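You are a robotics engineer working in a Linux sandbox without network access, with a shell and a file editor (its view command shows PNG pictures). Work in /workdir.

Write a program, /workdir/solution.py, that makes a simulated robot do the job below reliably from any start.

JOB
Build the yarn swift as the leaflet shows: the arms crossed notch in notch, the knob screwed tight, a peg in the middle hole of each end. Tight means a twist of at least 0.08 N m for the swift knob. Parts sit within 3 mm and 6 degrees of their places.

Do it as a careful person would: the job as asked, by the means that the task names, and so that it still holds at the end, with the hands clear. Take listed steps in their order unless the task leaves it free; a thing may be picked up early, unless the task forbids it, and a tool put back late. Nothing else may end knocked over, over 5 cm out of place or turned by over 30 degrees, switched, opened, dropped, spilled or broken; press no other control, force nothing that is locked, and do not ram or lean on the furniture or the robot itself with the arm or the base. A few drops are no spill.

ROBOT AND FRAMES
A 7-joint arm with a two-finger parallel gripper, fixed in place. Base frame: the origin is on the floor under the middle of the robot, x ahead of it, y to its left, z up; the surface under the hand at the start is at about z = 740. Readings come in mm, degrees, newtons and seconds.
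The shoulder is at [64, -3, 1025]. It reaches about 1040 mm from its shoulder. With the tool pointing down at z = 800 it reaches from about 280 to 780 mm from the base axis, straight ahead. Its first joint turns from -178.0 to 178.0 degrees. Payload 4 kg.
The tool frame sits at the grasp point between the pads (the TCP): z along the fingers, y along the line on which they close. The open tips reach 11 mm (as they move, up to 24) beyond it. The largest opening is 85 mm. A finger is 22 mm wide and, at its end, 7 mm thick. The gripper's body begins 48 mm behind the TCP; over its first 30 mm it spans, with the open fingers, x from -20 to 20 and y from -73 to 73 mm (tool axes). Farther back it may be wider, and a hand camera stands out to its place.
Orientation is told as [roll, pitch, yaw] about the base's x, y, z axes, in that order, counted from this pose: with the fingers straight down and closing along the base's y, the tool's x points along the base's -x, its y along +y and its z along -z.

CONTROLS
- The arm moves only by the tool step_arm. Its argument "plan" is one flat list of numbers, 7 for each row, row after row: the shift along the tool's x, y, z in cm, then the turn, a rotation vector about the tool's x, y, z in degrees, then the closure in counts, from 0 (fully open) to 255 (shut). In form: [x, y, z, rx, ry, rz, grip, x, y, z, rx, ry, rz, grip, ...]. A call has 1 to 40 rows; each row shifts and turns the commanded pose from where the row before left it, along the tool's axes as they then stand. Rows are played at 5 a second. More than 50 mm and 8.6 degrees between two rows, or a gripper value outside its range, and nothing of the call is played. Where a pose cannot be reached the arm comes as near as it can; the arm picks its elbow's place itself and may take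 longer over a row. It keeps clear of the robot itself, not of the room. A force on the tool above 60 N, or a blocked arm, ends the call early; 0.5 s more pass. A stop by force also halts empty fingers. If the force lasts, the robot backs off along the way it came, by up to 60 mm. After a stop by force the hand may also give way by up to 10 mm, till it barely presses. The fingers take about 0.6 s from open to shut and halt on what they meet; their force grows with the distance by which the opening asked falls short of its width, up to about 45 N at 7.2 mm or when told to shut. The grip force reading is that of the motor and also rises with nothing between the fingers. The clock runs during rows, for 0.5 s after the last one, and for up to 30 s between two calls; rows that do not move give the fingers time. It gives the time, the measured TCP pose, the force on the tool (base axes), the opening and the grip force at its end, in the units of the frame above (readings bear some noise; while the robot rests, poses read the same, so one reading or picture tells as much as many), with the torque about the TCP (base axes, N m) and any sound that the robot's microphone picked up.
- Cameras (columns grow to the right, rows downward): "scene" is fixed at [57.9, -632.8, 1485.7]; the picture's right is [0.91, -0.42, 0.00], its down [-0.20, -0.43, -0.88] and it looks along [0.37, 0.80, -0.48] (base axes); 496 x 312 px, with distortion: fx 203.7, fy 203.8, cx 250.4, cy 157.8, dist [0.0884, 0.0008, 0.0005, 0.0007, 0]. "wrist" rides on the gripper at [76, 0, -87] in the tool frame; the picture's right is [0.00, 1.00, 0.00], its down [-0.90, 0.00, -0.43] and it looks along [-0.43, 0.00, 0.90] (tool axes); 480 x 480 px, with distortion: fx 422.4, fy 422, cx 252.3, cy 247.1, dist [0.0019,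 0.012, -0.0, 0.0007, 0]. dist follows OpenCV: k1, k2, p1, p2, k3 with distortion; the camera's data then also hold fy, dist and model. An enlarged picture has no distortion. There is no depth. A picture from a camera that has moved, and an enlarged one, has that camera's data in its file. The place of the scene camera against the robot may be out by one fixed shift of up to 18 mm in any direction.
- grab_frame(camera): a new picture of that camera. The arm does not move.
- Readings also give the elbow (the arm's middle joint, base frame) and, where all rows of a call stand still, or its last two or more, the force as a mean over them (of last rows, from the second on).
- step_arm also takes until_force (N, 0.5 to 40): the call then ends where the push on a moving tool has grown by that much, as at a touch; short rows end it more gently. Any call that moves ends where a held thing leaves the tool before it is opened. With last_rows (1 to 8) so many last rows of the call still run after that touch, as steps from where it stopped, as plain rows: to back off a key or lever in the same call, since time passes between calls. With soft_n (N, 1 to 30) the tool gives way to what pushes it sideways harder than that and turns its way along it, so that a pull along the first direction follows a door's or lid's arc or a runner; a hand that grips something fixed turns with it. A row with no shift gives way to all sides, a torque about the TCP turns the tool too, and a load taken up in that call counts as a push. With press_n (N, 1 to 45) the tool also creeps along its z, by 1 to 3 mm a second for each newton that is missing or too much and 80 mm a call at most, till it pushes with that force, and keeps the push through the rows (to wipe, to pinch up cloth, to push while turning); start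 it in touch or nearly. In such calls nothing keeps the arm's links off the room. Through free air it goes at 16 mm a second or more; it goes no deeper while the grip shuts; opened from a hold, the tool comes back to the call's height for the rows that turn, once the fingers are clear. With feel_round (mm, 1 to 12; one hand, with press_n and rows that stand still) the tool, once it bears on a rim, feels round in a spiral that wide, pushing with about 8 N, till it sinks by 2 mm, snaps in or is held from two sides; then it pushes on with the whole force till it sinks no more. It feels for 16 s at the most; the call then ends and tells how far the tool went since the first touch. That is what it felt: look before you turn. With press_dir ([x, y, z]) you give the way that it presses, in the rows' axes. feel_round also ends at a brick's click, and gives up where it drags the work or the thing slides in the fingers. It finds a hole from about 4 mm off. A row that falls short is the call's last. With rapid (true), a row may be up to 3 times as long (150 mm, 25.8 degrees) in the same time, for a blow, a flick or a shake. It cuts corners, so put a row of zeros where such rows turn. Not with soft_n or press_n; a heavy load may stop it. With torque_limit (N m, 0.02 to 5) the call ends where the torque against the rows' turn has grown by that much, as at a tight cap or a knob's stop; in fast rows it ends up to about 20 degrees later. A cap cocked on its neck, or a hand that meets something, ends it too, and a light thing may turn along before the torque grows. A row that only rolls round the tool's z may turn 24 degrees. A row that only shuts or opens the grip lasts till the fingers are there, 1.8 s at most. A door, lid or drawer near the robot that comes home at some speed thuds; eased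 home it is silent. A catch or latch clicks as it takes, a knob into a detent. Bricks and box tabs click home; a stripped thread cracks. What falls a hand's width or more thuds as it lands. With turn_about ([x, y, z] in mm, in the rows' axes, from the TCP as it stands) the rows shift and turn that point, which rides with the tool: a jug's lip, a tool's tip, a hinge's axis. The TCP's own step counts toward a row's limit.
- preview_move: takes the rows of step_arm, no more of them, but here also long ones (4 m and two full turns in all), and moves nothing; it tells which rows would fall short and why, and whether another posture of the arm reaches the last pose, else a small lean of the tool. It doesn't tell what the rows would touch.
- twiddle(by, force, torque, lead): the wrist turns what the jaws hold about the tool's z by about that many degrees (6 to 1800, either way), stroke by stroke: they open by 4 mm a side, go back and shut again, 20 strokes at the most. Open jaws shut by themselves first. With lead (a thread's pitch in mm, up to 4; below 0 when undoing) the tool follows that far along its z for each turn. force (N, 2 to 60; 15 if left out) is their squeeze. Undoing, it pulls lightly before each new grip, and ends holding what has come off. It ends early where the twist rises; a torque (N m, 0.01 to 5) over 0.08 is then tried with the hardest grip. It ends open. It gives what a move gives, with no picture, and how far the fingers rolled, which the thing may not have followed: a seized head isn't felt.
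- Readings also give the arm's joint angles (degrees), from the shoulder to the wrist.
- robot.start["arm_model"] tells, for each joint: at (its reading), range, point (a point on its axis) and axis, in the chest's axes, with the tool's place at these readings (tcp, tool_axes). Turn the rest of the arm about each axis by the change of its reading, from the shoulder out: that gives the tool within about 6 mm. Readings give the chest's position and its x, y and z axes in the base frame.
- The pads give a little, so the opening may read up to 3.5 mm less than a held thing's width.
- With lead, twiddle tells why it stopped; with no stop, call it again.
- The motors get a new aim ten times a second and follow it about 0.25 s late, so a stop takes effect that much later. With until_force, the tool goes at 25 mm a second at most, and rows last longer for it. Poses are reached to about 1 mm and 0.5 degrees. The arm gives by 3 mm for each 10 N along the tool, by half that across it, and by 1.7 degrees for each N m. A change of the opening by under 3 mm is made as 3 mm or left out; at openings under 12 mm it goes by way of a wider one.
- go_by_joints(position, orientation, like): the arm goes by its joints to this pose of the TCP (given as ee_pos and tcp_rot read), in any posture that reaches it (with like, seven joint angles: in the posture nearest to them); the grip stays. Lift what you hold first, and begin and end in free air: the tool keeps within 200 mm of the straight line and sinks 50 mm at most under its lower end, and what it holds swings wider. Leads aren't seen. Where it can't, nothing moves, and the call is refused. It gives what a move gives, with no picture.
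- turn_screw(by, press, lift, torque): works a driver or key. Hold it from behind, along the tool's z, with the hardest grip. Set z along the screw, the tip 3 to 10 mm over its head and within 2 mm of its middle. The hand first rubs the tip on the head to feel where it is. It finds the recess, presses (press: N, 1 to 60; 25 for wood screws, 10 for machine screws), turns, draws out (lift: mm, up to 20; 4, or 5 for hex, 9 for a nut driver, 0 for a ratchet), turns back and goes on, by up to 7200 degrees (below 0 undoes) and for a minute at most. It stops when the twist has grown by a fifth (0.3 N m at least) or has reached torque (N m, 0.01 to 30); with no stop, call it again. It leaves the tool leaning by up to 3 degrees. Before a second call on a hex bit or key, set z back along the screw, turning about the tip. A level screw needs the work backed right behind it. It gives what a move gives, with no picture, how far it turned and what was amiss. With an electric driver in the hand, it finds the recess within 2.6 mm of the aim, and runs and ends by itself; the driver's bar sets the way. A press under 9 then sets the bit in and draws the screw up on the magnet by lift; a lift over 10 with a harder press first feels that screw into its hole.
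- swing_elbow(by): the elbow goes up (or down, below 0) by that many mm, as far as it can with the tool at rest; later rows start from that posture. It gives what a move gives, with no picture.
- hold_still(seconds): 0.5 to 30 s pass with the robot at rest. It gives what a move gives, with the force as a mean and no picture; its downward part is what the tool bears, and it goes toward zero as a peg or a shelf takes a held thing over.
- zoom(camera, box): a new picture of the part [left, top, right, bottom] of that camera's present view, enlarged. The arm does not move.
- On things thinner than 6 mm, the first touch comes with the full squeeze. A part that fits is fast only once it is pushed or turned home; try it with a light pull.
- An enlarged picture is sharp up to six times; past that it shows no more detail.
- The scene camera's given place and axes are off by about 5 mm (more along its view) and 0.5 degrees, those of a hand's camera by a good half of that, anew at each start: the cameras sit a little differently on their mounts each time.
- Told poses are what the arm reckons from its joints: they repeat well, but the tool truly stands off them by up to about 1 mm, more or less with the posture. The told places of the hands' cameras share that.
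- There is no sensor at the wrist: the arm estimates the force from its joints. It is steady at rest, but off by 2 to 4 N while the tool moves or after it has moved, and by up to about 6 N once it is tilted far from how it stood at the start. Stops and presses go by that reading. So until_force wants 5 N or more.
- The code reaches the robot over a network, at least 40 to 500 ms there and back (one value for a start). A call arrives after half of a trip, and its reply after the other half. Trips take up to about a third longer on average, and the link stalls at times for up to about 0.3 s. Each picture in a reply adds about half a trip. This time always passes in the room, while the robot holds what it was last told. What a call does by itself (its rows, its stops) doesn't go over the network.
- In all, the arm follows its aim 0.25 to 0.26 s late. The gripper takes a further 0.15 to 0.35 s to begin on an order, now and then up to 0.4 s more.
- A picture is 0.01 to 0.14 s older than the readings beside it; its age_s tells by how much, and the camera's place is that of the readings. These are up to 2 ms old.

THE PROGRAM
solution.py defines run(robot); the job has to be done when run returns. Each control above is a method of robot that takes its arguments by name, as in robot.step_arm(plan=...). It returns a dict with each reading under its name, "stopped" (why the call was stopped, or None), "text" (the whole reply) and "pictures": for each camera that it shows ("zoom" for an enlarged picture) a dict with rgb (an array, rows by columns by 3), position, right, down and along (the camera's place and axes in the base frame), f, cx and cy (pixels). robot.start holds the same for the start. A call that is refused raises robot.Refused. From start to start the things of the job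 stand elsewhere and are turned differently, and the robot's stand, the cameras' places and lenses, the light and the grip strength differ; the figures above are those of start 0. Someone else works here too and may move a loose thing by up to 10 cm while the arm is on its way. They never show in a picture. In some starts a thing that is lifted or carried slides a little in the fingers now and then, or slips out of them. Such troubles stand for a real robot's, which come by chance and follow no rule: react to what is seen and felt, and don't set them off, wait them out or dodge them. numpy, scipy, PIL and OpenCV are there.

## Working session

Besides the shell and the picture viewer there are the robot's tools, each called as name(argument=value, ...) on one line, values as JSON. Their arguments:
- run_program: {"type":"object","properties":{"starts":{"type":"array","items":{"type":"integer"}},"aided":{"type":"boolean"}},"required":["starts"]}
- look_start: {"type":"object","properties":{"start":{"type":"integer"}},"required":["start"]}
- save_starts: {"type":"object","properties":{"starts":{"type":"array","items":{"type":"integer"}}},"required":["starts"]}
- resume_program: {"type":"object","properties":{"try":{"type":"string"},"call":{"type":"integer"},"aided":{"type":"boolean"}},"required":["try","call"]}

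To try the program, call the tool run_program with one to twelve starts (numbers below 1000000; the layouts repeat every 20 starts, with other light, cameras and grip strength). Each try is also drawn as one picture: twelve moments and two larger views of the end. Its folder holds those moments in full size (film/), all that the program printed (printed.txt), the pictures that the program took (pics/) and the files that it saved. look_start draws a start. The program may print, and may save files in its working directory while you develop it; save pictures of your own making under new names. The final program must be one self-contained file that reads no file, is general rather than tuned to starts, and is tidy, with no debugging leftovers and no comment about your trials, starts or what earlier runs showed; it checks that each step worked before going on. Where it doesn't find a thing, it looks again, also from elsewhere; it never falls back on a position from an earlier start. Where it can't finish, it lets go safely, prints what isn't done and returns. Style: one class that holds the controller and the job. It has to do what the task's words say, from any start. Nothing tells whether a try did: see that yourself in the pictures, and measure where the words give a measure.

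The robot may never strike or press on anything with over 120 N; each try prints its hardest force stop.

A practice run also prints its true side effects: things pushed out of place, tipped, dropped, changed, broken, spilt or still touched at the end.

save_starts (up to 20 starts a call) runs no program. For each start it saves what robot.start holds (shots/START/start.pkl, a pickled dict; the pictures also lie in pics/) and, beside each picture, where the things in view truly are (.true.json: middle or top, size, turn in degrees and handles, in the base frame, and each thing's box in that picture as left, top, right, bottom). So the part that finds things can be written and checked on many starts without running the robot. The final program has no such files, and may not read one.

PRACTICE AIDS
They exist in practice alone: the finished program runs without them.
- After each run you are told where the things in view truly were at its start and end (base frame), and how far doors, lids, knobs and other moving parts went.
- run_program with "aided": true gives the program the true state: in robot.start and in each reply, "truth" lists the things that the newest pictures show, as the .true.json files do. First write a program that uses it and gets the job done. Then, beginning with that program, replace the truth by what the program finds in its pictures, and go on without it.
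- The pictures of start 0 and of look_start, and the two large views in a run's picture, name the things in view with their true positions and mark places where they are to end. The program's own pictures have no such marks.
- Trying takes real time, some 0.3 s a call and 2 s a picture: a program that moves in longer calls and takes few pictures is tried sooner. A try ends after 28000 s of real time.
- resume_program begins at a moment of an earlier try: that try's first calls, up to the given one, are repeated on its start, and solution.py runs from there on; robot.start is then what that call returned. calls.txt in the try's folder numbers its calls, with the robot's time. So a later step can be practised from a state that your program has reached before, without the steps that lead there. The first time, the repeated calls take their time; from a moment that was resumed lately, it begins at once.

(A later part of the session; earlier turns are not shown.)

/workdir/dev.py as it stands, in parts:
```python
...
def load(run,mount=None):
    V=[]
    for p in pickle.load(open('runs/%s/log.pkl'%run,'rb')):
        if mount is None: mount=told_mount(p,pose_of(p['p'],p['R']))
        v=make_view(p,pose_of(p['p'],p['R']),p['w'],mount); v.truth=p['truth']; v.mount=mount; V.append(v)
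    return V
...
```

run_program(starts=[2,3,5,6,7,8], aided=true)

```text
start 2: the program ran to its end; ended at 1304 s after 527 calls; force stops 0; side effects: swift peg on the floor; picture: runs/031_start2/film.png
truly, at the start (base frame, mm): swift arm middle [395.0, 268.0, 758.0], turned -45.0 degrees; swift arm middle [435.0, 308.0, 758.0], turned -45.0 degrees; swift peg middle [296.0, 516.0, 802.0], turned -45.0 degrees; swift peg middle [254.0, 558.0, 802.0], turned -45.0 degrees; swift peg middle [346.0, 565.0, 802.0], turned -45.0 degrees; swift peg middle [303.0, 608.0, 802.0], turned -45.0 degrees; swift knob middle [693.0, 290.0, 762.0], turned 170.0 degrees; yarn swift project board middle [491.0, 364.0, 752.0], turned -45.0 degrees; swift foot middle [515.0, 388.0, 785.0], turned -45.0 degrees
truly, at the end (base frame, mm): swift arm middle [515.0, 388.0, 798.0], turned -46.0 degrees; swift arm middle [516.0, 388.0, 798.0], turned 45.0 degrees; swift peg middle [680.0, 310.0, 757.0], turned 111.0 degrees; swift peg middle [621.0, 281.0, 845.0], turned -74.0 degrees; swift peg middle [417.0, 167.0, 8.0], turned 107.0 degrees; swift peg middle [411.0, 495.0, 845.0], turned -70.0 degrees; swift knob middle [516.0, 388.0, 822.0], turned -38.0 degrees; swift foot middle [516.0, 388.0, 785.0], turned -45.0 degrees; yarn swift project board middle [491.0, 364.0, 752.0], turned -45.0 degrees; yarn swift leaflet middle [759.0, 563.0, 873.0], turned -42.0 degrees; yellow rainbow t-shirt middle [985.0, 138.0, 773.0], its own corners (two of the hem, then the upper outer ends) [[941.0, 90.0, 741.0], [982.0, 128.0, 741.0], [1074.0, 89.0, 741.0], [889.0, 153.0, 746.0]], the middle of its top edge [1048.0, 193.0, 742.0], 20% lying open
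CRASH

start 3: the program ran to its end; ended at 338 s after 133 calls; force stops 0; side effects: none; picture: runs/031_start3/film.png
truly, at the start (base frame, mm): swift arm middle [395.0, 339.0, 758.0], turned -45.0 degrees; swift arm middle [435.0, 379.0, 758.0], turned -45.0 degrees; swift peg middle [296.0, 586.0, 802.0], turned -45.0 degrees; swift peg middle [254.0, 629.0, 802.0], turned -45.0 degrees; swift peg middle [346.0, 636.0, 802.0], turned -45.0 degrees; swift peg middle [303.0, 678.0, 802.0], turned -45.0 degrees; swift knob middle [633.0, 314.0, 762.0], turned -101.0 degrees; yarn swift project board middle [491.0, 434.0, 752.0], turned -45.0 degrees; swift foot middle [515.0, 459.0, 785.0], turned -45.0 degrees
truly, at the end (base frame, mm): swift arm middle [408.0, 351.0, 758.0], turned -44.0 degrees; swift arm middle [435.0, 379.0, 758.0], turned -45.0 degrees; swift peg middle [296.0, 586.0, 802.0], turned -45.0 degrees; swift peg middle [254.0, 629.0, 802.0], turned -45.0 degrees; swift peg middle [346.0, 636.0, 802.0], turned -45.0 degrees; swift peg middle [303.0, 678.0, 802.0], turned -45.0 degrees; swift knob middle [633.0, 314.0, 762.0], turned -101.0 degrees; yarn swift project board middle [491.0, 434.0, 752.0], turned -45.0 degrees; swift foot middle [515.0, 459.0, 785.0], turned -45.0 degrees
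Trying again, as the lower arm slipped out of the fingers.
Giving up, as the lower arm is out of the hand's reach.
Not done: the lower arm is not on the stud; the upper arm is not on the stud; the knob is not tight; no peg stands in 4 of the middle holes.

start 5: the program ran to its end; ended at 676 s after 296 calls; force stops 0; side effects: none; picture: runs/031_start5/film.png
truly, at the start (base frame, mm): swift arm middle [466.0, 268.0, 758.0], turned -45.0 degrees; swift arm middle [506.0, 309.0, 758.0], turned -45.0 degrees; swift peg middle [367.0, 516.0, 802.0], turned -45.0 degrees; swift peg middle [324.0, 558.0, 802.0], turned -45.0 degrees; swift peg middle [416.0, 565.0, 802.0], turned -45.0 degrees; swift peg middle [374.0, 608.0, 802.0], turned -45.0 degrees; swift knob middle [797.0, 313.0, 762.0], turned 57.0 degrees
truly, at the end (base frame, mm): swift arm middle [586.0, 388.0, 798.0], turned -45.0 degrees; swift arm middle [586.0, 388.0, 798.0], turned 45.0 degrees; swift peg middle [692.0, 494.0, 845.0], turned -135.0 degrees; swift peg middle [693.0, 283.0, 845.0], turned 1.0 degrees; swift peg middle [480.0, 282.0, 845.0], turned 0.0 degrees; swift peg middle [480.0, 493.0, 845.0], turned -60.0 degrees; swift knob middle [586.0, 388.0, 822.0], turned 163.0 degrees; yarn swift project board middle [561.0, 364.0, 752.0], turned -45.0 degrees; swift foot middle [586.0, 388.0, 785.0], turned -45.0 degrees
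The swift is built.

start 6: the program ran to its end; ended at 849 s after 314 calls; force stops 0; side effects: none; picture: runs/031_start6/film.png
truly, at the start (base frame, mm): swift arm middle [395.0, 127.0, 758.0], turned -45.0 degrees; swift arm middle [436.0, 167.0, 758.0], turned -45.0 degrees; swift peg middle [296.0, 374.0, 802.0], turned -45.0 degrees; swift peg middle [254.0, 417.0, 802.0], turned -45.0 degrees; swift peg middle [346.0, 424.0, 802.0], turned -45.0 degrees; swift peg middle [303.0, 466.0, 802.0], turned -45.0 degrees; swift knob middle [612.0, 13.0, 762.0], turned 180.0 degrees; swift foot middle [515.0, 247.0, 785.0], turned -45.0 degrees; yarn swift project board middle [491.0, 222.0, 752.0], turned -45.0 degrees
truly, at the end (base frame, mm): swift arm middle [516.0, 247.0, 798.0], turned -45.0 degrees; swift arm middle [516.0, 247.0, 798.0], turned 45.0 degrees; swift peg middle [623.0, 353.0, 845.0], turned -175.0 degrees; swift peg middle [621.0, 140.0, 845.0], turned -75.0 degrees; swift peg middle [409.0, 142.0, 845.0], turned -90.0 degrees; swift peg middle [410.0, 353.0, 845.0], turned -75.0 degrees; swift knob middle [516.0, 247.0, 822.0], turned 58.0 degrees; swift foot middle [516.0, 247.0, 785.0], turned -45.0 degrees; yarn swift project board middle [491.0, 222.0, 752.0], turned -45.0 degrees; yarn swift leaflet middle [744.0, 458.0, 873.0], turned -40.0 degrees
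The swift is built.

start 7: the program ran to its end; ended at 728 s after 287 calls; force stops 0; side effects: none; picture: runs/031_start7/film.png
truly, at the start (base frame, mm): swift arm middle [513.0, 116.0, 758.0], turned -43.0 degrees; swift arm middle [542.0, 202.0, 758.0], turned -45.0 degrees; swift peg middle [402.0, 410.0, 802.0], turned -45.0 degrees; swift peg middle [360.0, 452.0, 802.0], turned -45.0 degrees; swift peg middle [452.0, 459.0, 802.0], turned -45.0 degrees; swift peg middle [409.0, 502.0, 802.0], turned -45.0 degrees; swift knob middle [751.0, 61.0, 762.0], turned 90.0 degrees; yarn swift project board middle [597.0, 258.0, 752.0], turned -45.0 degrees; swift foot middle [621.0, 282.0, 785.0], turned -45.0 degrees
truly, at the end (base frame, mm): swift arm middle [621.0, 283.0, 798.0], turned -45.0 degrees; swift arm middle [622.0, 282.0, 798.0], turned 45.0 degrees; swift peg middle [727.0, 389.0, 845.0], turned 31.0 degrees; swift peg middle [728.0, 177.0, 845.0], turned 180.0 degrees; swift peg middle [516.0, 176.0, 845.0], turned -104.0 degrees; swift peg middle [515.0, 388.0, 845.0], turned -88.0 degrees; swift knob middle [621.0, 282.0, 822.0], turned 147.0 degrees; yarn swift project board middle [597.0, 258.0, 752.0], turned -45.0 degrees; swift foot middle [621.0, 282.0, 785.0], turned -45.0 degrees
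Trying again, as the lower arm slipped out of the fingers.
The swift is built.

start 8: the program ran to its end; ended at 881 s after 334 calls; force stops 0; side effects: none; picture: runs/031_start8/film.png
truly, at the start (base frame, mm): swift arm middle [360.0, 233.0, 758.0], turned -45.0 degrees; swift arm middle [400.0, 273.0, 758.0], turned -45.0 degrees; swift peg middle [261.0, 480.0, 802.0], turned -45.0 degrees; swift peg middle [218.0, 523.0, 802.0], turned -45.0 degrees; swift peg middle [310.0, 530.0, 802.0], turned -45.0 degrees; swift peg middle [268.0, 572.0, 802.0], turned -45.0 degrees; swift knob middle [661.0, 263.0, 762.0], turned 129.0 degrees; yarn swift project board middle [455.0, 328.0, 752.0], turned -45.0 degrees; swift foot middle [480.0, 353.0, 785.0], turned -45.0 degrees
truly, at the end (base frame, mm): swift arm middle [480.0, 353.0, 798.0], turned -45.0 degrees; swift arm middle [480.0, 354.0, 798.0], turned 45.0 degrees; swift peg middle [586.0, 460.0, 845.0], turned 26.0 degrees; swift peg middle [586.0, 246.0, 845.0], turned -105.0 degrees; swift peg middle [374.0, 248.0, 845.0], turned -74.0 degrees; swift peg middle [375.0, 460.0, 845.0], turned -75.0 degrees; swift knob middle [480.0, 353.0, 822.0], turned 171.0 degrees; swift foot middle [480.0, 353.0, 785.0], turned -45.0 degrees; yarn swift project board middle [455.0, 328.0, 752.0], turned -45.0 degrees
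Trying again, as the fourth peg does not go into its hole.
The swift is built.
```

```bash
cd /workdir; rm -rf runs/*/pics; for s in 2 6 8; do echo == $s; grep 'fit_\|!!\|STOP.*thud\|find \|park\|turn_cross\|uncover\|put_down\|look_round\| = False sc' runs/031_start$s/log.txt | grep -v 'refit' | cut -c1-170 | awk '$1>100' | head -60; done
```

```text
== 2
 145.7  fit_arm upper arm
 198.2  fit_knob
 444.6  fit_peg upper arm 1
 490.9  fit_peg upper arm -1
 534.0  fit_peg lower arm 1
 563.0    STOP  thud, thud [409.4, 494.3, 865.9] [-1.0, -0.9, 1.0] 
 571.7  fit_peg lower arm -1
 617.4  look_round
 631.1     = False sc 0.39 n 139 [623.08 492.   790.93] ax [ 0.27 -0.18 57.3 ] h -104.8 err [  2.3 210.8  -2.1] tilt 0 yaw -74.0
 631.1     = False sc 0.35 n 102 [407.24 283.87 791.38] ax [ 0.23  0.05 57.3 ] h -30.2 err [  -3.5 -211.1   -1.6] tilt 0 yaw -70.0
 631.1     = False sc 0.50 n 242 [408.97 494.07 790.63] ax [-0.49 -0.13 57.3 ] h -29.8 err [-2.5 -1.  -2.4] tilt 0 yaw -70.0
 631.1   find first peg
 648.3   find third peg
 663.5      = False sc 0.19 n 251
 672.6      = False sc 0.25 n 221
 682.4      = False sc 0.19 n 226
 692.2      = False sc 0.26 n 255
 708.5      = False sc 0.56 n 292
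 718.0   find fourth peg
 734.8      = False sc 0.06 n 251
 743.3      = False sc 0.36 n 299
 752.5      = False sc 0.26 n 243
 760.7      = False sc 0.30 n 292
 776.3      = False sc 0.10 n 309
 786.1      = False sc 0.27 n 299
 795.7      = False sc 0.24 n 207
 804.6      = False sc 0.29 n 252
 815.7      = False sc 0.19 n 259
 829.9      = False sc 0.31 n 288
 839.6      = False sc 0.21 n 102
 855.5      = False sc 0.29 n 214
 864.6      = False sc 0.35 n 96
 873.6      = False sc 0.23 n 309
 882.1      = False sc 0.14 n 242
 891.1      = False sc 0.20 n 78
 906.9      = False sc 0.25 n 285
 914.8      = False sc 0.32 n 190
 921.4      = False sc 0.44 n 340
 929.6      = False sc 0.32 n 243
 936.8      = False sc 0.36 n 299
 944.5      = False sc 0.19 n 302
 963.3      = False sc 0.17 n 193
 972.8      = False sc 0.25 n 304
 982.1      = False sc 0.19 n 287
 997.3      = False sc 0.18 n 76
1012.1      = False sc 0.24 n 245
1020.7      = False sc 0.25 n 147
1030.3      = False sc 0.32 n 182
1045.3      = False sc 0.45 n 232
1045.3      = False sc 0.00 n 0
1052.1      = False sc 0.34 n 323
1058.4      = False sc 0.35 n 287
1058.4      = False sc 0.00 n 0
1066.5      = False sc 0.29 n 303
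1075.6      = False sc 0.35 n 104
1090.6      = False sc 0.58 n 58
1099.0      = False sc 0.24 n 186
1115.2      = False sc 0.18 n 204
1123.4      = False sc 0.28 n 320
1130.2      = False sc 0.28 n 330
== 6
 119.5   find knob .
 135.7       = False sc 0.47 n 132 [612.5   12.64 774.89] ax [  0.    0.  -57.3] h 0.1 err [ 0.5 -0.4 -0.1] tilt 0 yaw 180.0
 135.7  fit_arm lower arm
 180.5  fit_arm upper arm
 230.2  fit_knob
 230.2    park knob
 246.5        = False sc 0.52 n 69 [611.58  12.45 768.98] ax [ -0.02   0.46 -57.3 ] h 0.1 err [-0.4 -0.4 -6. ] tilt 0 yaw 180.0
 250.5      find knob
 264.8          = False sc 0.48 n 132 [612.64  12.78 774.89] ax [ -0.    0.  -57.3] h 0.2 err [ 0.6 -0.2 -0.1] tilt 0 yaw 180.0
 281.8     put_down
 304.6      find knob
 319.6    park knob
 340.5     put_down
 615.8  fit_peg upper arm 1
 668.1  fit_peg upper arm -1
 727.8  fit_peg lower arm 1
 775.9  fit_peg lower arm -1
 825.5  look_round
== 8
 111.9  fit_arm lower arm
 166.3  fit_arm upper arm
 237.5  fit_knob
 483.6  fit_peg upper arm 1
 604.5  !! fit_peg RuntimeError('the fourth peg does not go into its hole') 
 604.5   put_down
 640.2  look_round
 651.1  fit_peg upper arm 1
 699.0  fit_peg upper arm -1
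 754.6  fit_peg lower arm 1
 806.1  fit_peg lower arm -1
 857.3  look_round
```

```bash
cd /workdir && cat > an_peg.py <<'E'
from dev import *
for run in sys.argv[1:]:
  for f in sorted(glob.glob('runs/%s*/views.pkl'%run)):
    V=pickle.load(open(f,'rb'))['views']; out=[]
    for i,v in enumerate(V):
        if v['held'] and 'peg' in v['held'] and v['truth']:
            p=v['parts'][v['held']]; h=p[2,3]-(v['floor']+58-14)
            if abs(h-7)<3.5:
                arms=[t for t in v['truth'] if t['name']=='swift arm']
                out.append('%d:%d%s'%(i,min(arms[0]['tilt'],180-arms[0]['tilt']),v['held'][:2]))
    print(f[5:16],' '.join(out))
E
python an_peg.py 023 024 031
```

```text
023_start0/ 48:0fi 54:0th 60:0fo 66:0se
024_start1/ 54:0th 60:0fi 66:3fo 68:0fo 74:0se 103:0th
024_start2/ 
024_start3/ 
024_start4/ 41:0se 47:0th 53:0fo 59:0fi
031_start2/ 38:0th 44:0fi 50:0fo 56:0se
031_start3/ 
031_start5/ 54:0fo 60:0se 66:0th 72:0fi
031_start6/ 62:0th 68:0fi 74:0fo 80:0se
031_start7/ 49:0th 55:0fi 61:0fo 67:0se
031_start8/ 41:0fo 43:0fo 45:0fo 47:0fo 57:0fo 63:0fi 69:0th 75:0se
```

```bash
cd /workdir && ls && wc -l src/*.py && cat src/a_geometry.py
```

```text
an_peg.py
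an_settle.py
base.py
build.sh
debug.py
dev.py
ea.py
ed.py
es.sh
exp_carry.py
exp_drop.py
exp_rel.py
exp_rock.py
g1.py
g2.py
h_none.py
h_servo.py
h_x.py
last.sh
log.txt
mkstate.py
mo.py
model.py
mont.py
pics
prof.py
runs
shots
solution.py
src
start0
state.py
t2.py
t3.py
t4.py
t5.py
t_cal.py
t_det.py
v
vis0.py
  313 src/a_geometry.py
  252 src/b_vision.py
   63 src/c_arm.py
  907 src/d_job.py
 1535 total
"""Build the yarn swift: lower arm, upper arm, knob, then a peg in each middle hole.

Lengths are in mm and angles in degrees. A pose is a 4 x 4 matrix. Parts are found by fitting the outlines of
their models to the pictures of the wrist camera, which is first calibrated on the parts themselves.
"""
from copy import copy
from itertools import chain, combinations, product
from types import SimpleNamespace

import cv2
import numpy as np
from numpy.linalg import inv, norm
from scipy.ndimage import gaussian_filter1d
from scipy.optimize import least_squares
from scipy.spatial.transform import Rotation

X, Y, Z = np.eye(3)
FLAT = np.array([1.0, 1.0, 0.0])

# The bench. The board's frame lies under the foot, with x along the arms and y towards the leaflet.
TABLE, BOARD_THICKNESS = 740.0, 9.0
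BOARD_EDGES = np.array([[-340.0, -205.0], [340.0, 135.0]])
BLOCK_SIZE, BLOCK_HEIGHT, PEG_SPACINGS = np.array([110.0, 120.0]), 15.0, (60.0, 70.0)
LEAFLET_DISTANCE, LEAFLET_SLOPE = 212.0, 0.27

# An arm: origin in its middle, x along it, the notch towards +z. Boxes are (low corner, high corner).
ARM_LENGTH, ARM_WIDTH, ARM_HEIGHT, NOTCH = 400.0, 26.0, 18.0, 27.0
ARM_BOXES = np.array([[[-200, -13, -9], [-NOTCH / 2, 13, 9]],
                      [[-NOTCH / 2, -13, -9], [NOTCH / 2, 13, 0]],
                      [[NOTCH / 2, -13, -9], [200, 13, 9]]])
OPEN_HOLES, MIDDLE_HOLE = (-185.0, -115.0, 115.0, 185.0), 150.0
HOLE_RADIUS, BORE_RADIUS = 5.4, 4.5

# Turned parts: (radius, height) from the bottom of the axis to its top.
PROFILES = {
    "foot": np.array([(0, 0), (65, 0), (65, 10), (26, 22), (17, 36), (16, 40), (4, 40), (3.2, 72), (0, 72)]),
    "knob": np.array([(0, 0), (13, 0), (14.8, 1.8), (14.8, 18), (14, 21), (11, 24), (5, 26), (0, 26)]),
    "peg": np.array([(0, 0), (3.5, 0), (5, 2), (5, 14), (8.5, 14), (8.5, 18), (8, 21), (8, 88), (6, 94),
                     (9, 97.5), (9, 101), (6, 104), (0, 104)]),
}
WASHER_RADIUS, WASHER_TOP, STUD_TOP = 16.0, 40.0, 72.0
PIN_LENGTH, PEG_LENGTH = 14.0, 104.0
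KNOB_HEIGHT, KNOB_SEAT, THREAD_PITCH = 26.0, 60.0, 1.25

ARMS = ("lower arm", "upper arm")
PEGS = ("first peg", "second peg", "third peg", "fourth peg")
HOLES = [(arm, end) for arm in ARMS[::-1] for end in (1, -1)]

# The opening with which the hand comes down on a part, and the heights along a turned part at which it may grip.
OPENINGS = {"arm": 48.0, "knob": 50.0, "peg": 38.0}
GRIP_HEIGHTS = {"knob": (13.0,), "peg": (66.0, 78.0, 45.0)}
WIDE_OPEN, HOVER = 85.0, 70.0
# How far the hand may lean on a part that it fits, so that the camera sees the part's place.
WORKING_LEANS = {"arm": (-22, 22), "knob": (-2, 2), "peg": (10, 47)}
KNOB_TORQUE, SKEW_LIMIT = 0.18, 3.0

# How each part's colour stands out, as weights on log red, green and blue.
TINTS = {"arm": (1, 0, -1), "foot": (-1, 1, 0), "knob": (0.5, -1, 0.5), "peg": (1, -0.8, -0.2)}
# What marks an edge: weights on the step in the part's colour, in brightness and in anything.
RIMS = {"arm": (1, 0, 0.3), "foot": (1, 0, 0.3), "knob": (1, 0, 0.5), "peg": (0.5, 0, 0.7)}
HOLE, BRIGHTER, CREASE = (0.3, 1, 0.2), (0, 1, 0), (0, 0, 1)
# The share of its outline that a picture must bear out for a part to be taken as there, or as worth a closer look.
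GOOD_FIT, FAIR_FIT = 0.58, 0.35


# ---------------------------------------------------------------- poses

def unit(vectors):
    return vectors / np.maximum(norm(vectors, axis=-1, keepdims=True), 1e-9)


def turn(rotation_vector):
    return Rotation.from_rotvec(rotation_vector, degrees=True).as_matrix()


def turn_of(axes):
    return Rotation.from_matrix(axes).as_rotvec(degrees=True)


def kind_of(name):
    return name.split()[-1]


def pose_of(position=(0, 0, 0), axes=np.eye(3)):
    pose = np.eye(4)
    pose[:3, :3], pose[:3, 3] = axes, position
    return pose


def place(pose, points):
    return np.asarray(points, float) @ pose[:3, :3].T + pose[:3, 3]


def shifted(pose, shift):
    return pose_of(pose[:3, 3] + shift, pose[:3, :3])


def nudged(pose, step):
    """The pose shifted by step[:3] and turned about its own origin by step[3:], both in the outer axes."""
    return pose_of(pose[:3, 3] + step[:3], turn(step[3:]) @ pose[:3, :3])


def difference(pose, reference):
    """The step that nudges the reference onto the pose."""
    return np.r_[pose[:3, 3] - reference[:3, 3], turn_of(pose[:3, :3] @ reference[:3, :3].T)]


def wrap(angle):
    return (angle + 180) % 360 - 180


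def heading(vector):
    return np.degrees(np.arctan2(vector[1], vector[0]))


def direction(angle):
    return turn(Z * angle) @ X


def angle_between(a, b):
    return np.degrees(np.arctan2(norm(np.cross(a, b)), a @ b))


def swing(a, b):
    """The least turn that takes direction a to direction b."""
    return turn(unit(np.cross(a, b) + 1e-8 * X) * angle_between(a, b))


def tool_axes(yaw, lean=0.0, roll=0.0):
    """Tool axes; a positive lean swings the fingers towards the camera's side."""
    return Rotation.from_euler("ZXY", [yaw, roll, lean], degrees=True).as_matrix() @ np.diag([-1, 1, -1])


def tool_angles(axes):
    yaw, roll, lean = Rotation.from_matrix(axes @ np.diag([-1, 1, -1])).as_euler("ZXY", degrees=True)
    return np.array([yaw, lean, roll])


# ---------------------------------------------------------------- solids

def fingertip_reach(opening):
    """How far the tips stand beyond the TCP; the fingers swing on 57 mm links."""
    return 24 - 57 + np.sqrt(57 ** 2 - (opening / 2 - 5) ** 2)


def hand_boxes(opening):
    """Fingers, links, body and camera in the tool frame."""
    half, tip = opening / 2, fingertip_reach(opening)
    finger = np.array([[[-11, half, tip - 38], [11, half + 8, tip]],
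                       [[-8, half + 6, tip - 55], [8, half + 15, tip - 13]],
                       [[-14, half + 3, tip - 58], [14, half + 24, tip - 34]],
                       [[-20, half / 2 + 12, -80], [20, half / 2 + 52, tip - 50]]])
    other = np.sort(finger * [1, -1, 1], axis=1)
    body = [[[-20, -45, -80], [20, 45, -48]], [[-42, -48, -310], [42, 48, -78]]]
    camera = [[[40, -35, -130], [102, 35, -86]]]
    return np.concatenate([finger, other, body, camera])


def box_corners(boxes):
    return np.array([corner for box in boxes for corner in product(*box.T)], float)


def box_distance(boxes, points):
    """Signed distance of points from a set of boxes."""
    out = np.abs(points[..., None, :] - boxes.mean(axis=1)) - np.ptp(boxes, axis=1) / 2
    return (norm(np.maximum(out, 0), axis=-1) + np.minimum(out.max(axis=-1), 0)).min(axis=-1)


def distance(kind, points):
    """Signed distance, roughly, of points in a part's frame from that part."""
    if kind == "arm":
        return box_distance(ARM_BOXES, points)
    radii, heights = PROFILES[kind][1:-1].T
    sideways = norm(points[..., :2], axis=-1) - np.interp(points[..., 2], heights, radii)
    return np.maximum(sideways, np.abs(points[..., 2] - heights[-1] / 2) - heights[-1] / 2)


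def spaced(start, end, step):
    """Evenly spaced points between two points, the ends left out."""
    count = max(1, round(norm(np.subtract(end, start)) / step))
    return start + (np.arange(count)[:, None] + 0.5) / count * np.subtract(end, start)


def ring(count):
    angles = 2 * np.pi * (np.arange(count) + 0.5) / count
    return np.c_[np.cos(angles), np.sin(angles), np.zeros(count)]


def box_points(boxes, step):
    return np.array([point for low, high in boxes for point in product(
        *[np.linspace(a, b, 2 + int((b - a) / step)) for a, b in zip(low, high)])])


def surface(kind):
    """Points that cover a part, in its frame."""
    if kind == "arm":
        return box_points(ARM_BOXES, 8)
    profile = PROFILES[kind]
    steps = np.concatenate([profile[1:-1]] + [spaced(a, b, 7) for a, b in zip(profile, profile[1:])])
    return np.concatenate([ring(8 + int(radius)) * radius + Z * height for radius, height in steps])


SURFACES = {kind: surface(kind) for kind in TINTS}
MIDDLES = {kind: (points.min(axis=0) + points.max(axis=0)) / 2 * Z for kind, points in SURFACES.items()}


def resting(kind, axes, point):
    """A part in this turn, with its middle over a point and its lowest place at the point's height."""
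    depth = ((SURFACES[kind] - MIDDLES[kind]) @ axes[2]).min()
    return pose_of(point - Z * depth - axes @ MIDDLES[kind], axes)


def tilt_of(pose):
    return angle_between(pose[:3, 2], Z)


def lookalikes(kind, pose):
    """A pose, and the others in which the part has much the same outline."""
    middle = pose_of(MIDDLES[kind])
    angles = {"foot": (0,), "arm": (0, 180, 90, 270)}.get(kind, (0, 180))
    return [pose @ middle @ pose_of(axes=turn(X * angle)) @ inv(middle) for angle in angles]


def levelled(kind, pose, ground):
    """The nearest pose in which a part rests on level ground of this height."""
    axis = pose[:3, 2]
    axes = swing(axis, Z * np.sign(axis[2]) if abs(axis[2]) > 0.7 else axis * FLAT) @ pose[:3, :3]
    if kind == "arm":
        axes = swing(axes[:, 0], axes[:, 0] * FLAT) @ axes
    return resting(kind, axes, place(pose, MIDDLES[kind]) * FLAT + Z * ground)


def gap_of(kind, pose, other_kind, other):
    """Roughly how far apart two parts are."""
    return distance(kind, place(inv(pose) @ other, SURFACES[other_kind])).min()


# ---------------------------------------------------------------- outlines

def edge_set(points, tangents, outwards, mark, weight=1.0):
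    """Rows of point, tangent, outward direction, edge mark and weight."""
    columns = np.broadcast_arrays(points, tangents, outwards, np.array(mark))
    return np.c_[np.hstack(columns), np.full(len(points), weight)]


def circle_edges(centre, radius, count, mark, outward=1):
    spokes = ring(count)
    return edge_set(centre + radius * spokes, np.cross(Z, spokes), outward * spokes, mark)


def arm_outline(eye):
    """The edges of an arm that show from a viewpoint in its frame."""
    edges = []
    for index, box in enumerate(ARM_BOXES):
        for along, first, second in ((0, 1, 2), (1, 0, 2), (2, 0, 1)):
            if index == 1 and along != 0:
                continue
            for i, j in product((0, 1), repeat=2):
                ends = box.copy()
                ends[:, first], ends[:, second] = box[i, first], box[j, second]
                normals = np.eye(3)[[first, second]] * [[2 * i - 1], [2 * j - 1]]
                facing = normals @ (eye - ends[0])
                if facing[0] * facing[1] < 0:
                    points = spaced(ends[0], ends[1], 6 if along == 0 else 3)
                    in_notch = along != 0 and abs(ends[0, 0]) < NOTCH
                    if in_notch and ends[:, 2].min() < 0:
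                        continue
                    edges.append(edge_set(points, np.eye(3)[along], normals.sum(axis=0),
                                          CREASE if in_notch else RIMS["arm"], 0.5 if facing.max() > -facing.min() else 0.15))
    if abs(eye[2]) > 0.3 * abs(eye[1]) + ARM_HEIGHT:
        face = np.sign(eye[2]) * ARM_HEIGHT / 2
        edges += [circle_edges(np.array([s, 0, face]), HOLE_RADIUS, 24, HOLE, -1) for s in OPEN_HOLES]
        edges.append(circle_edges(Z * min(face, 0), BORE_RADIUS, 24, HOLE, -1))
    return np.concatenate(edges)


def turned_outline(kind, eye):
    """The silhouette of a turned part, and its sharpest creases, from a viewpoint in its frame."""
    profile = PROFILES[kind]
    slopes = unit(np.diff(profile, axis=0))
    normals = np.c_[slopes[:, 1], -slopes[:, 0]]
    edges = [circle_edges(Z * (WASHER_TOP - 0.5), WASHER_RADIUS, 100, BRIGHTER)] if kind == "foot" else []
    for k in range(1, len(profile) - 1):
        (radius, height), before, after = profile[k], normals[k - 1], normals[k]
        if before[0] * after[1] - before[1] * after[0] <= 0:
            continue
        spokes = ring(int(24 + 2 * radius))
        points = radius * spokes + Z * height
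        faces = [spokes * normal[0] + Z * normal[1] for normal in (before, after)]
        front = [((eye - points) * face).sum(axis=1) > 0 for face in faces]
        parts = points, np.cross(Z, spokes), faces[0] + faces[1]
        if k == len(profile) - 2 and kind != "knob" and front[1].all():
            edges.append(edge_set(*parts, CREASE))
        elif kind != "foot" or radius == profile[:, 0].max():
            edges.append(edge_set(*parts, RIMS[kind], 0.3 if kind == "foot" else 1)[front[0] != front[1]])
    for start, end, slope, normal in zip(profile, profile[1:], slopes, normals):
        if normal[0] < 0.1 or kind == "foot" or norm(eye[:2]) < 1:
            continue
        cosine = (start[0] - normal[1] / normal[0] * (eye[2] - start[1])) / norm(eye[:2])
        if abs(cosine) < 1:
            steps = spaced(start, end, 2.5)
            for side in (-1, 1):
                spoke = direction(heading(eye) + side * np.degrees(np.arccos(cosine)))
                edges.append(edge_set(steps[:, :1] * spoke + steps[:, 1:] * Z, slope[0] * spoke + slope[1] * Z,
                                      normal[0] * spoke + normal[1] * Z, RIMS[kind]))
    return np.concatenate(edges)


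def outline(kind, eye):
    """Edges as rows of edge_set, without those that the part itself hides."""
    edges = arm_outline(eye) if kind == "arm" else turned_outline(kind, eye)
    rays = edges[:, None, :3] + unit(eye - edges[:, None, :3]) * np.geomspace(2, 100, 20)[:, None]
    return edges[distance(kind, rays).min(axis=1) > -0.2]
```

```bash
cd /workdir && cat src/b_vision.py src/c_arm.py
```

```text
# ---------------------------------------------------------------- pictures

def told_mount(picture, tool):
    """The camera's pose in the tool frame, as the robot tells it."""
    left, _, right = np.linalg.svd(np.array([picture["right"], picture["down"], picture["along"]]).T)
    return inv(tool) @ pose_of(picture["position"], left @ right)


def make_view(picture, tool, opening, mount):
    return SimpleNamespace(rgb=np.float32(picture["rgb"]), tool=tool, camera=tool @ mount, hand=hand_boxes(opening),
                           focal=np.array([picture["f"], picture.get("fy", picture["f"])]),
                           centre=np.array([picture["cx"], picture["cy"]]), dist=picture.get("dist", np.zeros(5)))


def project(view, points, camera=None):
    local = place(inv(view.camera if camera is None else camera), points)
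    x, y = np.moveaxis(np.clip(local[..., :2] / np.maximum(local[..., 2:], 1), -2, 2), -1, 0)
    k1, k2, p1, p2, k3 = view.dist
    r2 = x * x + y * y
    bulge = 1 + r2 * (k1 + r2 * (k2 + r2 * k3))
    return view.centre + view.focal * np.stack([x * bulge + 2 * p1 * x * y + p2 * (r2 + 2 * x * x),
                                                y * bulge + 2 * p2 * x * y + p1 * (r2 + 2 * y * y)], axis=-1)


def sample(image, pixels):
    return cv2.remap(image, np.float32(pixels), None, cv2.INTER_CUBIC, borderMode=cv2.BORDER_REPLICATE)


def in_picture(view, pixels, margin):
    return ((pixels >= margin) & (pixels <= np.array(view.rgb.shape[1::-1]) - 1 - margin)).all(axis=-1)


def behind_boxes(view, points, pose, boxes):
    """Which lines of sight to these points pass through one of the boxes."""
    eye, ends = place(inv(pose), view.camera[:3, 3]), place(inv(pose), points)
    ways = (ends - eye)[:, None]
    with np.errstate(divide="ignore", invalid="ignore"):
        first, second = (boxes[:, 0] - eye) / ways, (boxes[:, 1] - eye) / ways
    enter, leave = np.minimum(first, second).max(axis=-1), np.maximum(first, second).min(axis=-1)
    return ((enter < leave) & (enter > 0.05) & (enter < 1)).any(axis=1)


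def hidden(view, points, others=()):
    """Which points lie behind the hand or behind other parts, given as (kind, pose)."""
    behind = behind_boxes(view, points, view.tool, view.hand)
    for kind, pose in others:
        if kind == "arm":
            behind |= behind_boxes(view, points, pose, ARM_BOXES + [[-1], [1]] * FLAT)
            continue
        eye, ends = place(inv(pose), view.camera[:3, 3]), place(inv(pose), points)
        ways = unit(eye - ends)
        nearest = ((Z * PROFILES[kind][-1, 1] / 2 - ends) * ways).sum(axis=1)
        lengths = np.maximum(nearest[:, None] + np.linspace(-1, 1, 25) * PROFILES[kind].max() * 0.6, 3)
        behind |= distance(kind, ends[:, None] + ways[:, None] * lengths[..., None]).min(axis=1) < 1
    return behind


# ---------------------------------------------------------------- fitting outlines

def match_edges(view, kind, pose, reach, others=()):
    """Search across the part's expected outline, up to reach mm to each side, for its edges in the picture."""
    edges = outline(kind, place(inv(pose), view.camera[:3, 3]))
    points = place(pose, edges[:, :3])
    pixels = project(view, points)
    seen = in_picture(view, pixels, 4) & ~hidden(view, points, others)
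    if seen.sum() < 6:
        return None
    edges, points, pixels = edges[seen], points[seen], pixels[seen]
    along = unit(project(view, points + 0.1 * edges[:, 3:6] @ pose[:3, :3].T) - pixels)
    across = along[:, ::-1] * [1, -1]
    outward = project(view, points + 0.1 * edges[:, 6:9] @ pose[:3, :3].T) - pixels
    across *= np.where((outward * across).sum(axis=1, keepdims=True) < 0, -1, 1)
    scale = view.focal[0] / norm(points - view.camera[:3, 3], axis=1)
    span = max(2.5, reach * np.median(scale))
    blur = max(0.9, span / 7)
    offsets = np.arange(-round((span + 3 * blur) / blur * 2), round((span + 3 * blur) / blur * 2) + 1) * blur / 2
    line = pixels[:, None] + offsets[:, None] * across[:, None]
    colours = np.mean([sample(view.rgb, line + side * along[:, None]) for side in (-1.2, 0, 1.2)], axis=0)
    # Blur spreads bright over dark, except in linear light; so steps in brightness are placed there.
    gamma = 1 + 1.2 * edges[:, 10, None, None]
    colours = (np.maximum(colours, 0) + 15) ** gamma
    step = -7 * gaussian_filter1d(colours, 2, axis=1, order=1) / colours.mean(axis=1, keepdims=True) / gamma
    strength = (edges[:, 9:10] * (step @ TINTS[kind]) + edges[:, 10:11] * step.mean(axis=2)
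                + edges[:, 11:12] * norm(step, axis=2) / np.sqrt(3))
    middle, low, high = strength[:, 1:-1], strength[:, :-2], strength[:, 2:]
    peaks = np.where((middle >= low) & (middle > high), middle, 0) * np.maximum(
        0, 1 - (offsets[1:-1] / (1.3 * span)) ** 2)
    pick = np.arange(len(peaks)), peaks.argmax(axis=1)
    fraction = (high - low)[pick] / np.maximum(2 * (2 * middle - low - high)[pick], 1e-6)
    offset = offsets[1:-1][pick[1]] + np.clip(fraction, -1, 1) * blur / 2
    return SimpleNamespace(view=view, local=edges[:, :3], found=pixels + offset[:, None] * across, across=across,
                           scale=scale, weight=edges[:, 12], clarity=np.clip((peaks[pick] - 0.03) / 0.12, 0, 1))


def misfit(match, pose, camera=None):
    """How far, in mm, the matched edges lie from those of the part in this pose."""
    error = project(match.view, place(pose, match.local), camera) - match.found
    return (error * match.across).sum(axis=1) / match.scale


def fit(views, kind, guess, spread, reach, others=(), axes=np.eye(3), start=None):
    """Fit a part to pictures. The spread is that of the guess: shifts and turns along the given axes.

    Gives the pose, the share of the outline in view that the pictures bear out, and the amount in view.
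    """
    prior = np.kron(np.eye(2), axes.T) / np.array(spread, float)[:, None]
    pose = guess if start is None else start
    reaches = [reach * 0.6 ** k for k in range(8) if reach * 0.6 ** k > 1.0] + [1.0, 0.8]
    for reach in reaches:
        matches = [match for match in (match_edges(view, kind, pose, reach, others) for view in views) if match]
        if not matches:
            return SimpleNamespace(pose=guess, score=0.0, amount=0.0, matches=[])
        errors = np.concatenate([misfit(match, pose) for match in matches])
        slopes = np.array([np.concatenate([misfit(match, nudged(pose, 0.05 * step)) for match in matches]) - errors
                           for step in np.eye(6)]).T / 0.05
        pixel = np.concatenate([1 / match.scale for match in matches])
        weight = np.concatenate([match.weight for match in matches])
        clarity = np.concatenate([match.clarity for match in matches])
        noise = np.maximum(0.25 * reach, 0.6 * pixel)
        step, offset = np.zeros(6), difference(pose, guess)
        for softness in (3, 2, 1.4, 1, 1, 1):
            trust = weight * clarity / (1 + ((errors + slopes @ step) / (softness * noise)) ** 2) ** 2 / (2 * noise) ** 2
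            step = -np.linalg.solve(slopes.T @ (trust[:, None] * slopes) + prior.T @ prior,
                                    slopes.T @ (trust * errors) + prior.T @ prior @ offset)
        pose = nudged(pose, step)
    agreement = clarity * np.exp(-((errors + slopes @ step) / np.maximum(0.6, 1.6 * pixel)) ** 2)
    return SimpleNamespace(pose=pose, score=weight @ agreement / weight.sum(), amount=weight.sum(), matches=matches)



def calibrate(sightings, mount, floor):
    """The camera's pose in the tool frame and the height of the board, from level parts seen in several turns of the hand.

    Each sighting is (number of the part, its pose, matched edges).
    """
    numbers = sorted({number for number, _, _ in sightings})
    poses = {number: pose for number, pose, _ in sightings}

    def errors(values):
        moved = {number: nudged(poses[number], [x, y, values[6], 0, 0, spin])
                 for number, (x, y, spin) in zip(numbers, values[7:].reshape(-1, 3))}
        misfits = [misfit(match, moved[number], match.view.tool @ nudged(mount, values[:6]))
                   * np.sqrt(match.weight) * match.clarity for number, _, match in sightings]
        return np.concatenate(misfits)

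    def residuals(values):
        soft = 0.3 * np.arcsinh(errors(values) / 0.3)
        level = floor + values[6] - TABLE - BOARD_THICKNESS
        return np.r_[soft, values[:3] / 3, values[3:6] / 0.4, level / 1.0, values[7:] / 30]

    values = least_squares(residuals, np.zeros(7 + 3 * len(numbers)), max_nfev=20).x
    return nudged(mount, values[:6]), floor + values[6]


# ---------------------------------------------------------------- searching whole pictures

def overhead(view, centre, size, step, angle=0.0, others=()):
    """The picture as a map of the level plane through centre: log colours, where they are seen, and the places."""
    ticks = np.arange(-size / 2, size / 2, step)
    grid = centre + ticks[None, :, None] * direction(angle) + ticks[:, None, None] * direction(angle + 90)
    pixels = project(view, grid)
    coarse = grid[::4, ::4]
    covered = hidden(view, coarse.reshape(-1, 3), others).reshape(coarse.shape[:2])
    covered = cv2.resize(cv2.dilate(np.uint8(covered), np.ones((3, 3))), grid.shape[:2], interpolation=cv2.INTER_NEAREST)
    colours = np.log(np.maximum(sample(cv2.GaussianBlur(view.rgb, (0, 0), 0.7), pixels), 0) + 15)
    return colours, np.float32(in_picture(view, pixels, 2) & (covered == 0)), grid


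def local_mean(field, seen, mask):
    """The mean of the seen part of a field under a mask, at each place; nan where too little is seen."""
    kernel = np.float32(mask / mask.sum())
    share = cv2.filter2D(seen, -1, kernel, borderType=cv2.BORDER_CONSTANT)
    total = cv2.filter2D(np.float32(field * seen), -1, kernel, borderType=cv2.BORDER_CONSTANT)
    return np.where(share > 0.6, total / np.maximum(share, 0.6), np.nan)


def peaks(scores, least, count, apart):
    """The highest places of a map, at least so many cells apart, as indices."""
    scores, found = np.nan_to_num(scores, nan=-1.0), []
    while len(found) < count and scores.max() >= least:
        row, column = np.unravel_index(scores.argmax(), scores.shape)
        found.append((row, column))
        scores[max(0, row - apart):row + apart + 1, max(0, column - apart):column + apart + 1] = -1
    return found


def gaze_point(view, height):
    origin, along = view.camera[:3, 3], view.camera[:3, 2]
    return origin + along * (height - origin[2]) / along[2]


def field_of(view, height):
    """The middle and width of what a picture shows of a level plane."""
    centre = gaze_point(view, height)
    return centre, 1.5 * norm(centre - view.camera[:3, 3])


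def find_blobs(view, kind, height, radius, least, others=()):
    """Middles of round patches of a part's colour."""
    step = radius / 10
    colours, seen, grid = overhead(view, *field_of(view, height), step, others=others)
    field = colours @ TINTS[kind]
    ranges = np.hypot(*np.mgrid[-16:17, -16:17])
    scores = local_mean(field, seen, ranges < 9) - local_mean(field, seen, (ranges > 12) & (ranges < 16))
    return [grid[peak] for peak in peaks(scores, least, 3, 20)]


def find_bars(view, kind, height, length, width, least, others=()):
    """Middles and headings of straight bars of a part's colour, the clearest first."""
    step = width / 8
    colours, seen, grid = overhead(view, *field_of(view, height), step, others=others)
    layers = np.float32(np.dstack([np.clip(colours @ TINTS[kind] - np.median((colours @ TINTS[kind])[seen > 0]),
                                           -0.1, 0.5) * seen, seen]))
    cells, size = round(length / step), len(grid)
    found = []
    for angle in np.arange(0, 180, np.degrees(0.5 * width / length)):
        warp = cv2.getRotationMatrix2D((size / 2, size / 2), angle, 1)
        turned = cv2.warpAffine(layers, warp, (size, size))

        def mean(long, wide, down=0, right=0):
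            sums = np.roll(cv2.blur(turned, (long, wide), borderType=cv2.BORDER_CONSTANT), (down, right), (0, 1))
            return np.where(sums[..., 1] > 0.5, sums[..., 0] / np.maximum(sums[..., 1], 0.5), np.nan)

        ends = np.fmax(mean(5, 7, right=cells // 2 + 4), mean(5, 7, right=-cells // 2 - 4))
        scores = mean(cells, 7) - np.maximum(mean(cells, 3, 7), mean(cells, 3, -7)) - 0.15 * np.nan_to_num(ends)
        for row, column in peaks(scores, least, 5, 8):
            x, y = cv2.invertAffineTransform(warp) @ [column, row, 1]
            found.append((scores[row, column], grid[0, 0] + step * np.array([x, y, 0]), angle))
    bars = []
    for _, middle, angle in sorted(found, key=lambda bar: -bar[0]):
        if all(abs((middle - other) @ direction(way + 90)) > width or abs((middle - other) @ direction(way)) > length
               or abs(wrap(2 * (angle - way))) > 40 for other, way in bars):
            bars.append((middle, angle))
    return bars[:4]


def find_heads(views, centre, size):
    """Places where the round heads of standing pegs show in all the views; centre is at the height of their tops."""
    step = 0.6
    rows, columns = np.mgrid[-20:21, -20:21] * step
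    doubled = 2 * np.arctan2(rows, columns)
    scores = []
    for view, (radius, depth) in product(views, ((6, 0), (9, 4))):
        colours, seen, grid = overhead(view, centre - Z * depth, size, step)
        gx, gy = (cv2.Sobel(cv2.GaussianBlur(colours, (0, 0), 1), -1, *order, scale=1 / 8) for order in ((1, 0), (0, 1)))
        limit = seen / ((gx * gx + gy * gy).sum(axis=2) + 0.03 ** 2)
        band = np.exp(-((np.hypot(rows, columns) - radius) / 0.8) ** 2)
        scores.append(sum(cv2.filter2D(np.float32(field.sum(axis=2) * limit), -1, band * wave / band.sum())
                          for field, wave in ((gx * gx - gy * gy, np.cos(doubled)), (2 * gx * gy, np.sin(doubled)))))
    return [grid[peak] * FLAT + Z * centre[2] for peak in peaks(np.mean(scores, axis=0), 0.15, 6, 30)]


# ---------------------------------------------------------------- the robot's arm

def links_of(start):
    """The shoulder's place, the lengths of the links, and joint ranges that keep off stretched postures."""
    model = start["arm_model"]
    points = np.array(model["point"] + [model["tcp"]]) + start["chest position"]
    low, high = np.array(model["range"]).T
    low[3], low[5] = 14, 6
    return SimpleNamespace(shoulder=np.r_[points[0, :2], points[1, 2]], low=low, high=high,
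                           lengths=norm(points[[3, 5, 7]] - points[[1, 3, 5]], axis=1))


def posture(links, tool):
    """The joint angles, with the elbow straight up, that reach a pose; None where there are none."""
    (upper, fore, hand), along = links.lengths, tool[:3, 2]
    wrist = tool[:3, 3] - hand * along - links.shoulder
    cosine = (wrist @ wrist - upper ** 2 - fore ** 2) / (2 * upper * fore)
    if abs(cosine) > 1:
        return None
    elbow = np.arccos(cosine)
    lift = np.arccos(wrist[2] / norm(wrist)) - np.arctan2(fore * np.sin(elbow), upper + fore * cosine)
    outward = unit(wrist * FLAT)
    forearm, sideways = outward * np.sin(lift + elbow) + Z * np.cos(lift + elbow), np.cross(Z, outward)
    twist = np.arctan2(-along @ sideways, along @ np.cross(sideways, forearm))
    hinge = sideways * np.cos(twist) + np.cross(sideways, forearm) * np.sin(twist)
    roll = np.arctan2(np.cross(hinge, tool[:3, 1]) @ along, -hinge @ tool[:3, 1])
    joints = np.degrees([np.arctan2(wrist[1], wrist[0]), lift, 0, elbow, twist,
                         np.arccos(np.clip(forearm @ along, -1, 1)), roll])
    return joints if ((joints > links.low) & (joints < links.high)).all() else None


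def strain(links, tool):
    """How awkward a pose is for the arm: infinite at or near the limits of its joints."""
    joints = posture(links, tool)
    margin = -1 if joints is None else min((joints - links.low).min(), (links.high - joints).min())
    return np.inf if margin < 8 else 30 / margin + abs(joints[4]) / 60 + abs(joints[6]) / 90


def passable(links, poses):
    """Whether the arm can follow these poses without a jump in any joint."""
    joints = [posture(links, pose) for pose in poses]
    return all(angles is not None for angles in joints) and np.abs(np.diff(joints, axis=0)).max() < 50


def line(start, end, step, long_way=False):
    """Poses along a straight move, at most step mm apart, from the start to the end."""
    first = tool_angles(start[:3, :3])
    change, shift = wrap(tool_angles(end[:3, :3]) - first), end[:3, 3] - start[:3, 3]
    change[0] -= long_way * np.copysign(360, change[0])
    count = 1 + int(max(norm(shift) / step, np.abs(change).sum() / np.clip(step / 4, 1, 8)))
    return [pose_of(start[:3, 3] + share * shift, tool_axes(*first + share * change))
            for share in np.linspace(0, 1, count + 1)]


def raised(pose, rise):
    return shifted(pose, Z * rise)


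def gap_between(pose, other):
    """The distance and the angle between two poses."""
    return norm(difference(pose, other).reshape(2, 3), axis=1)
```

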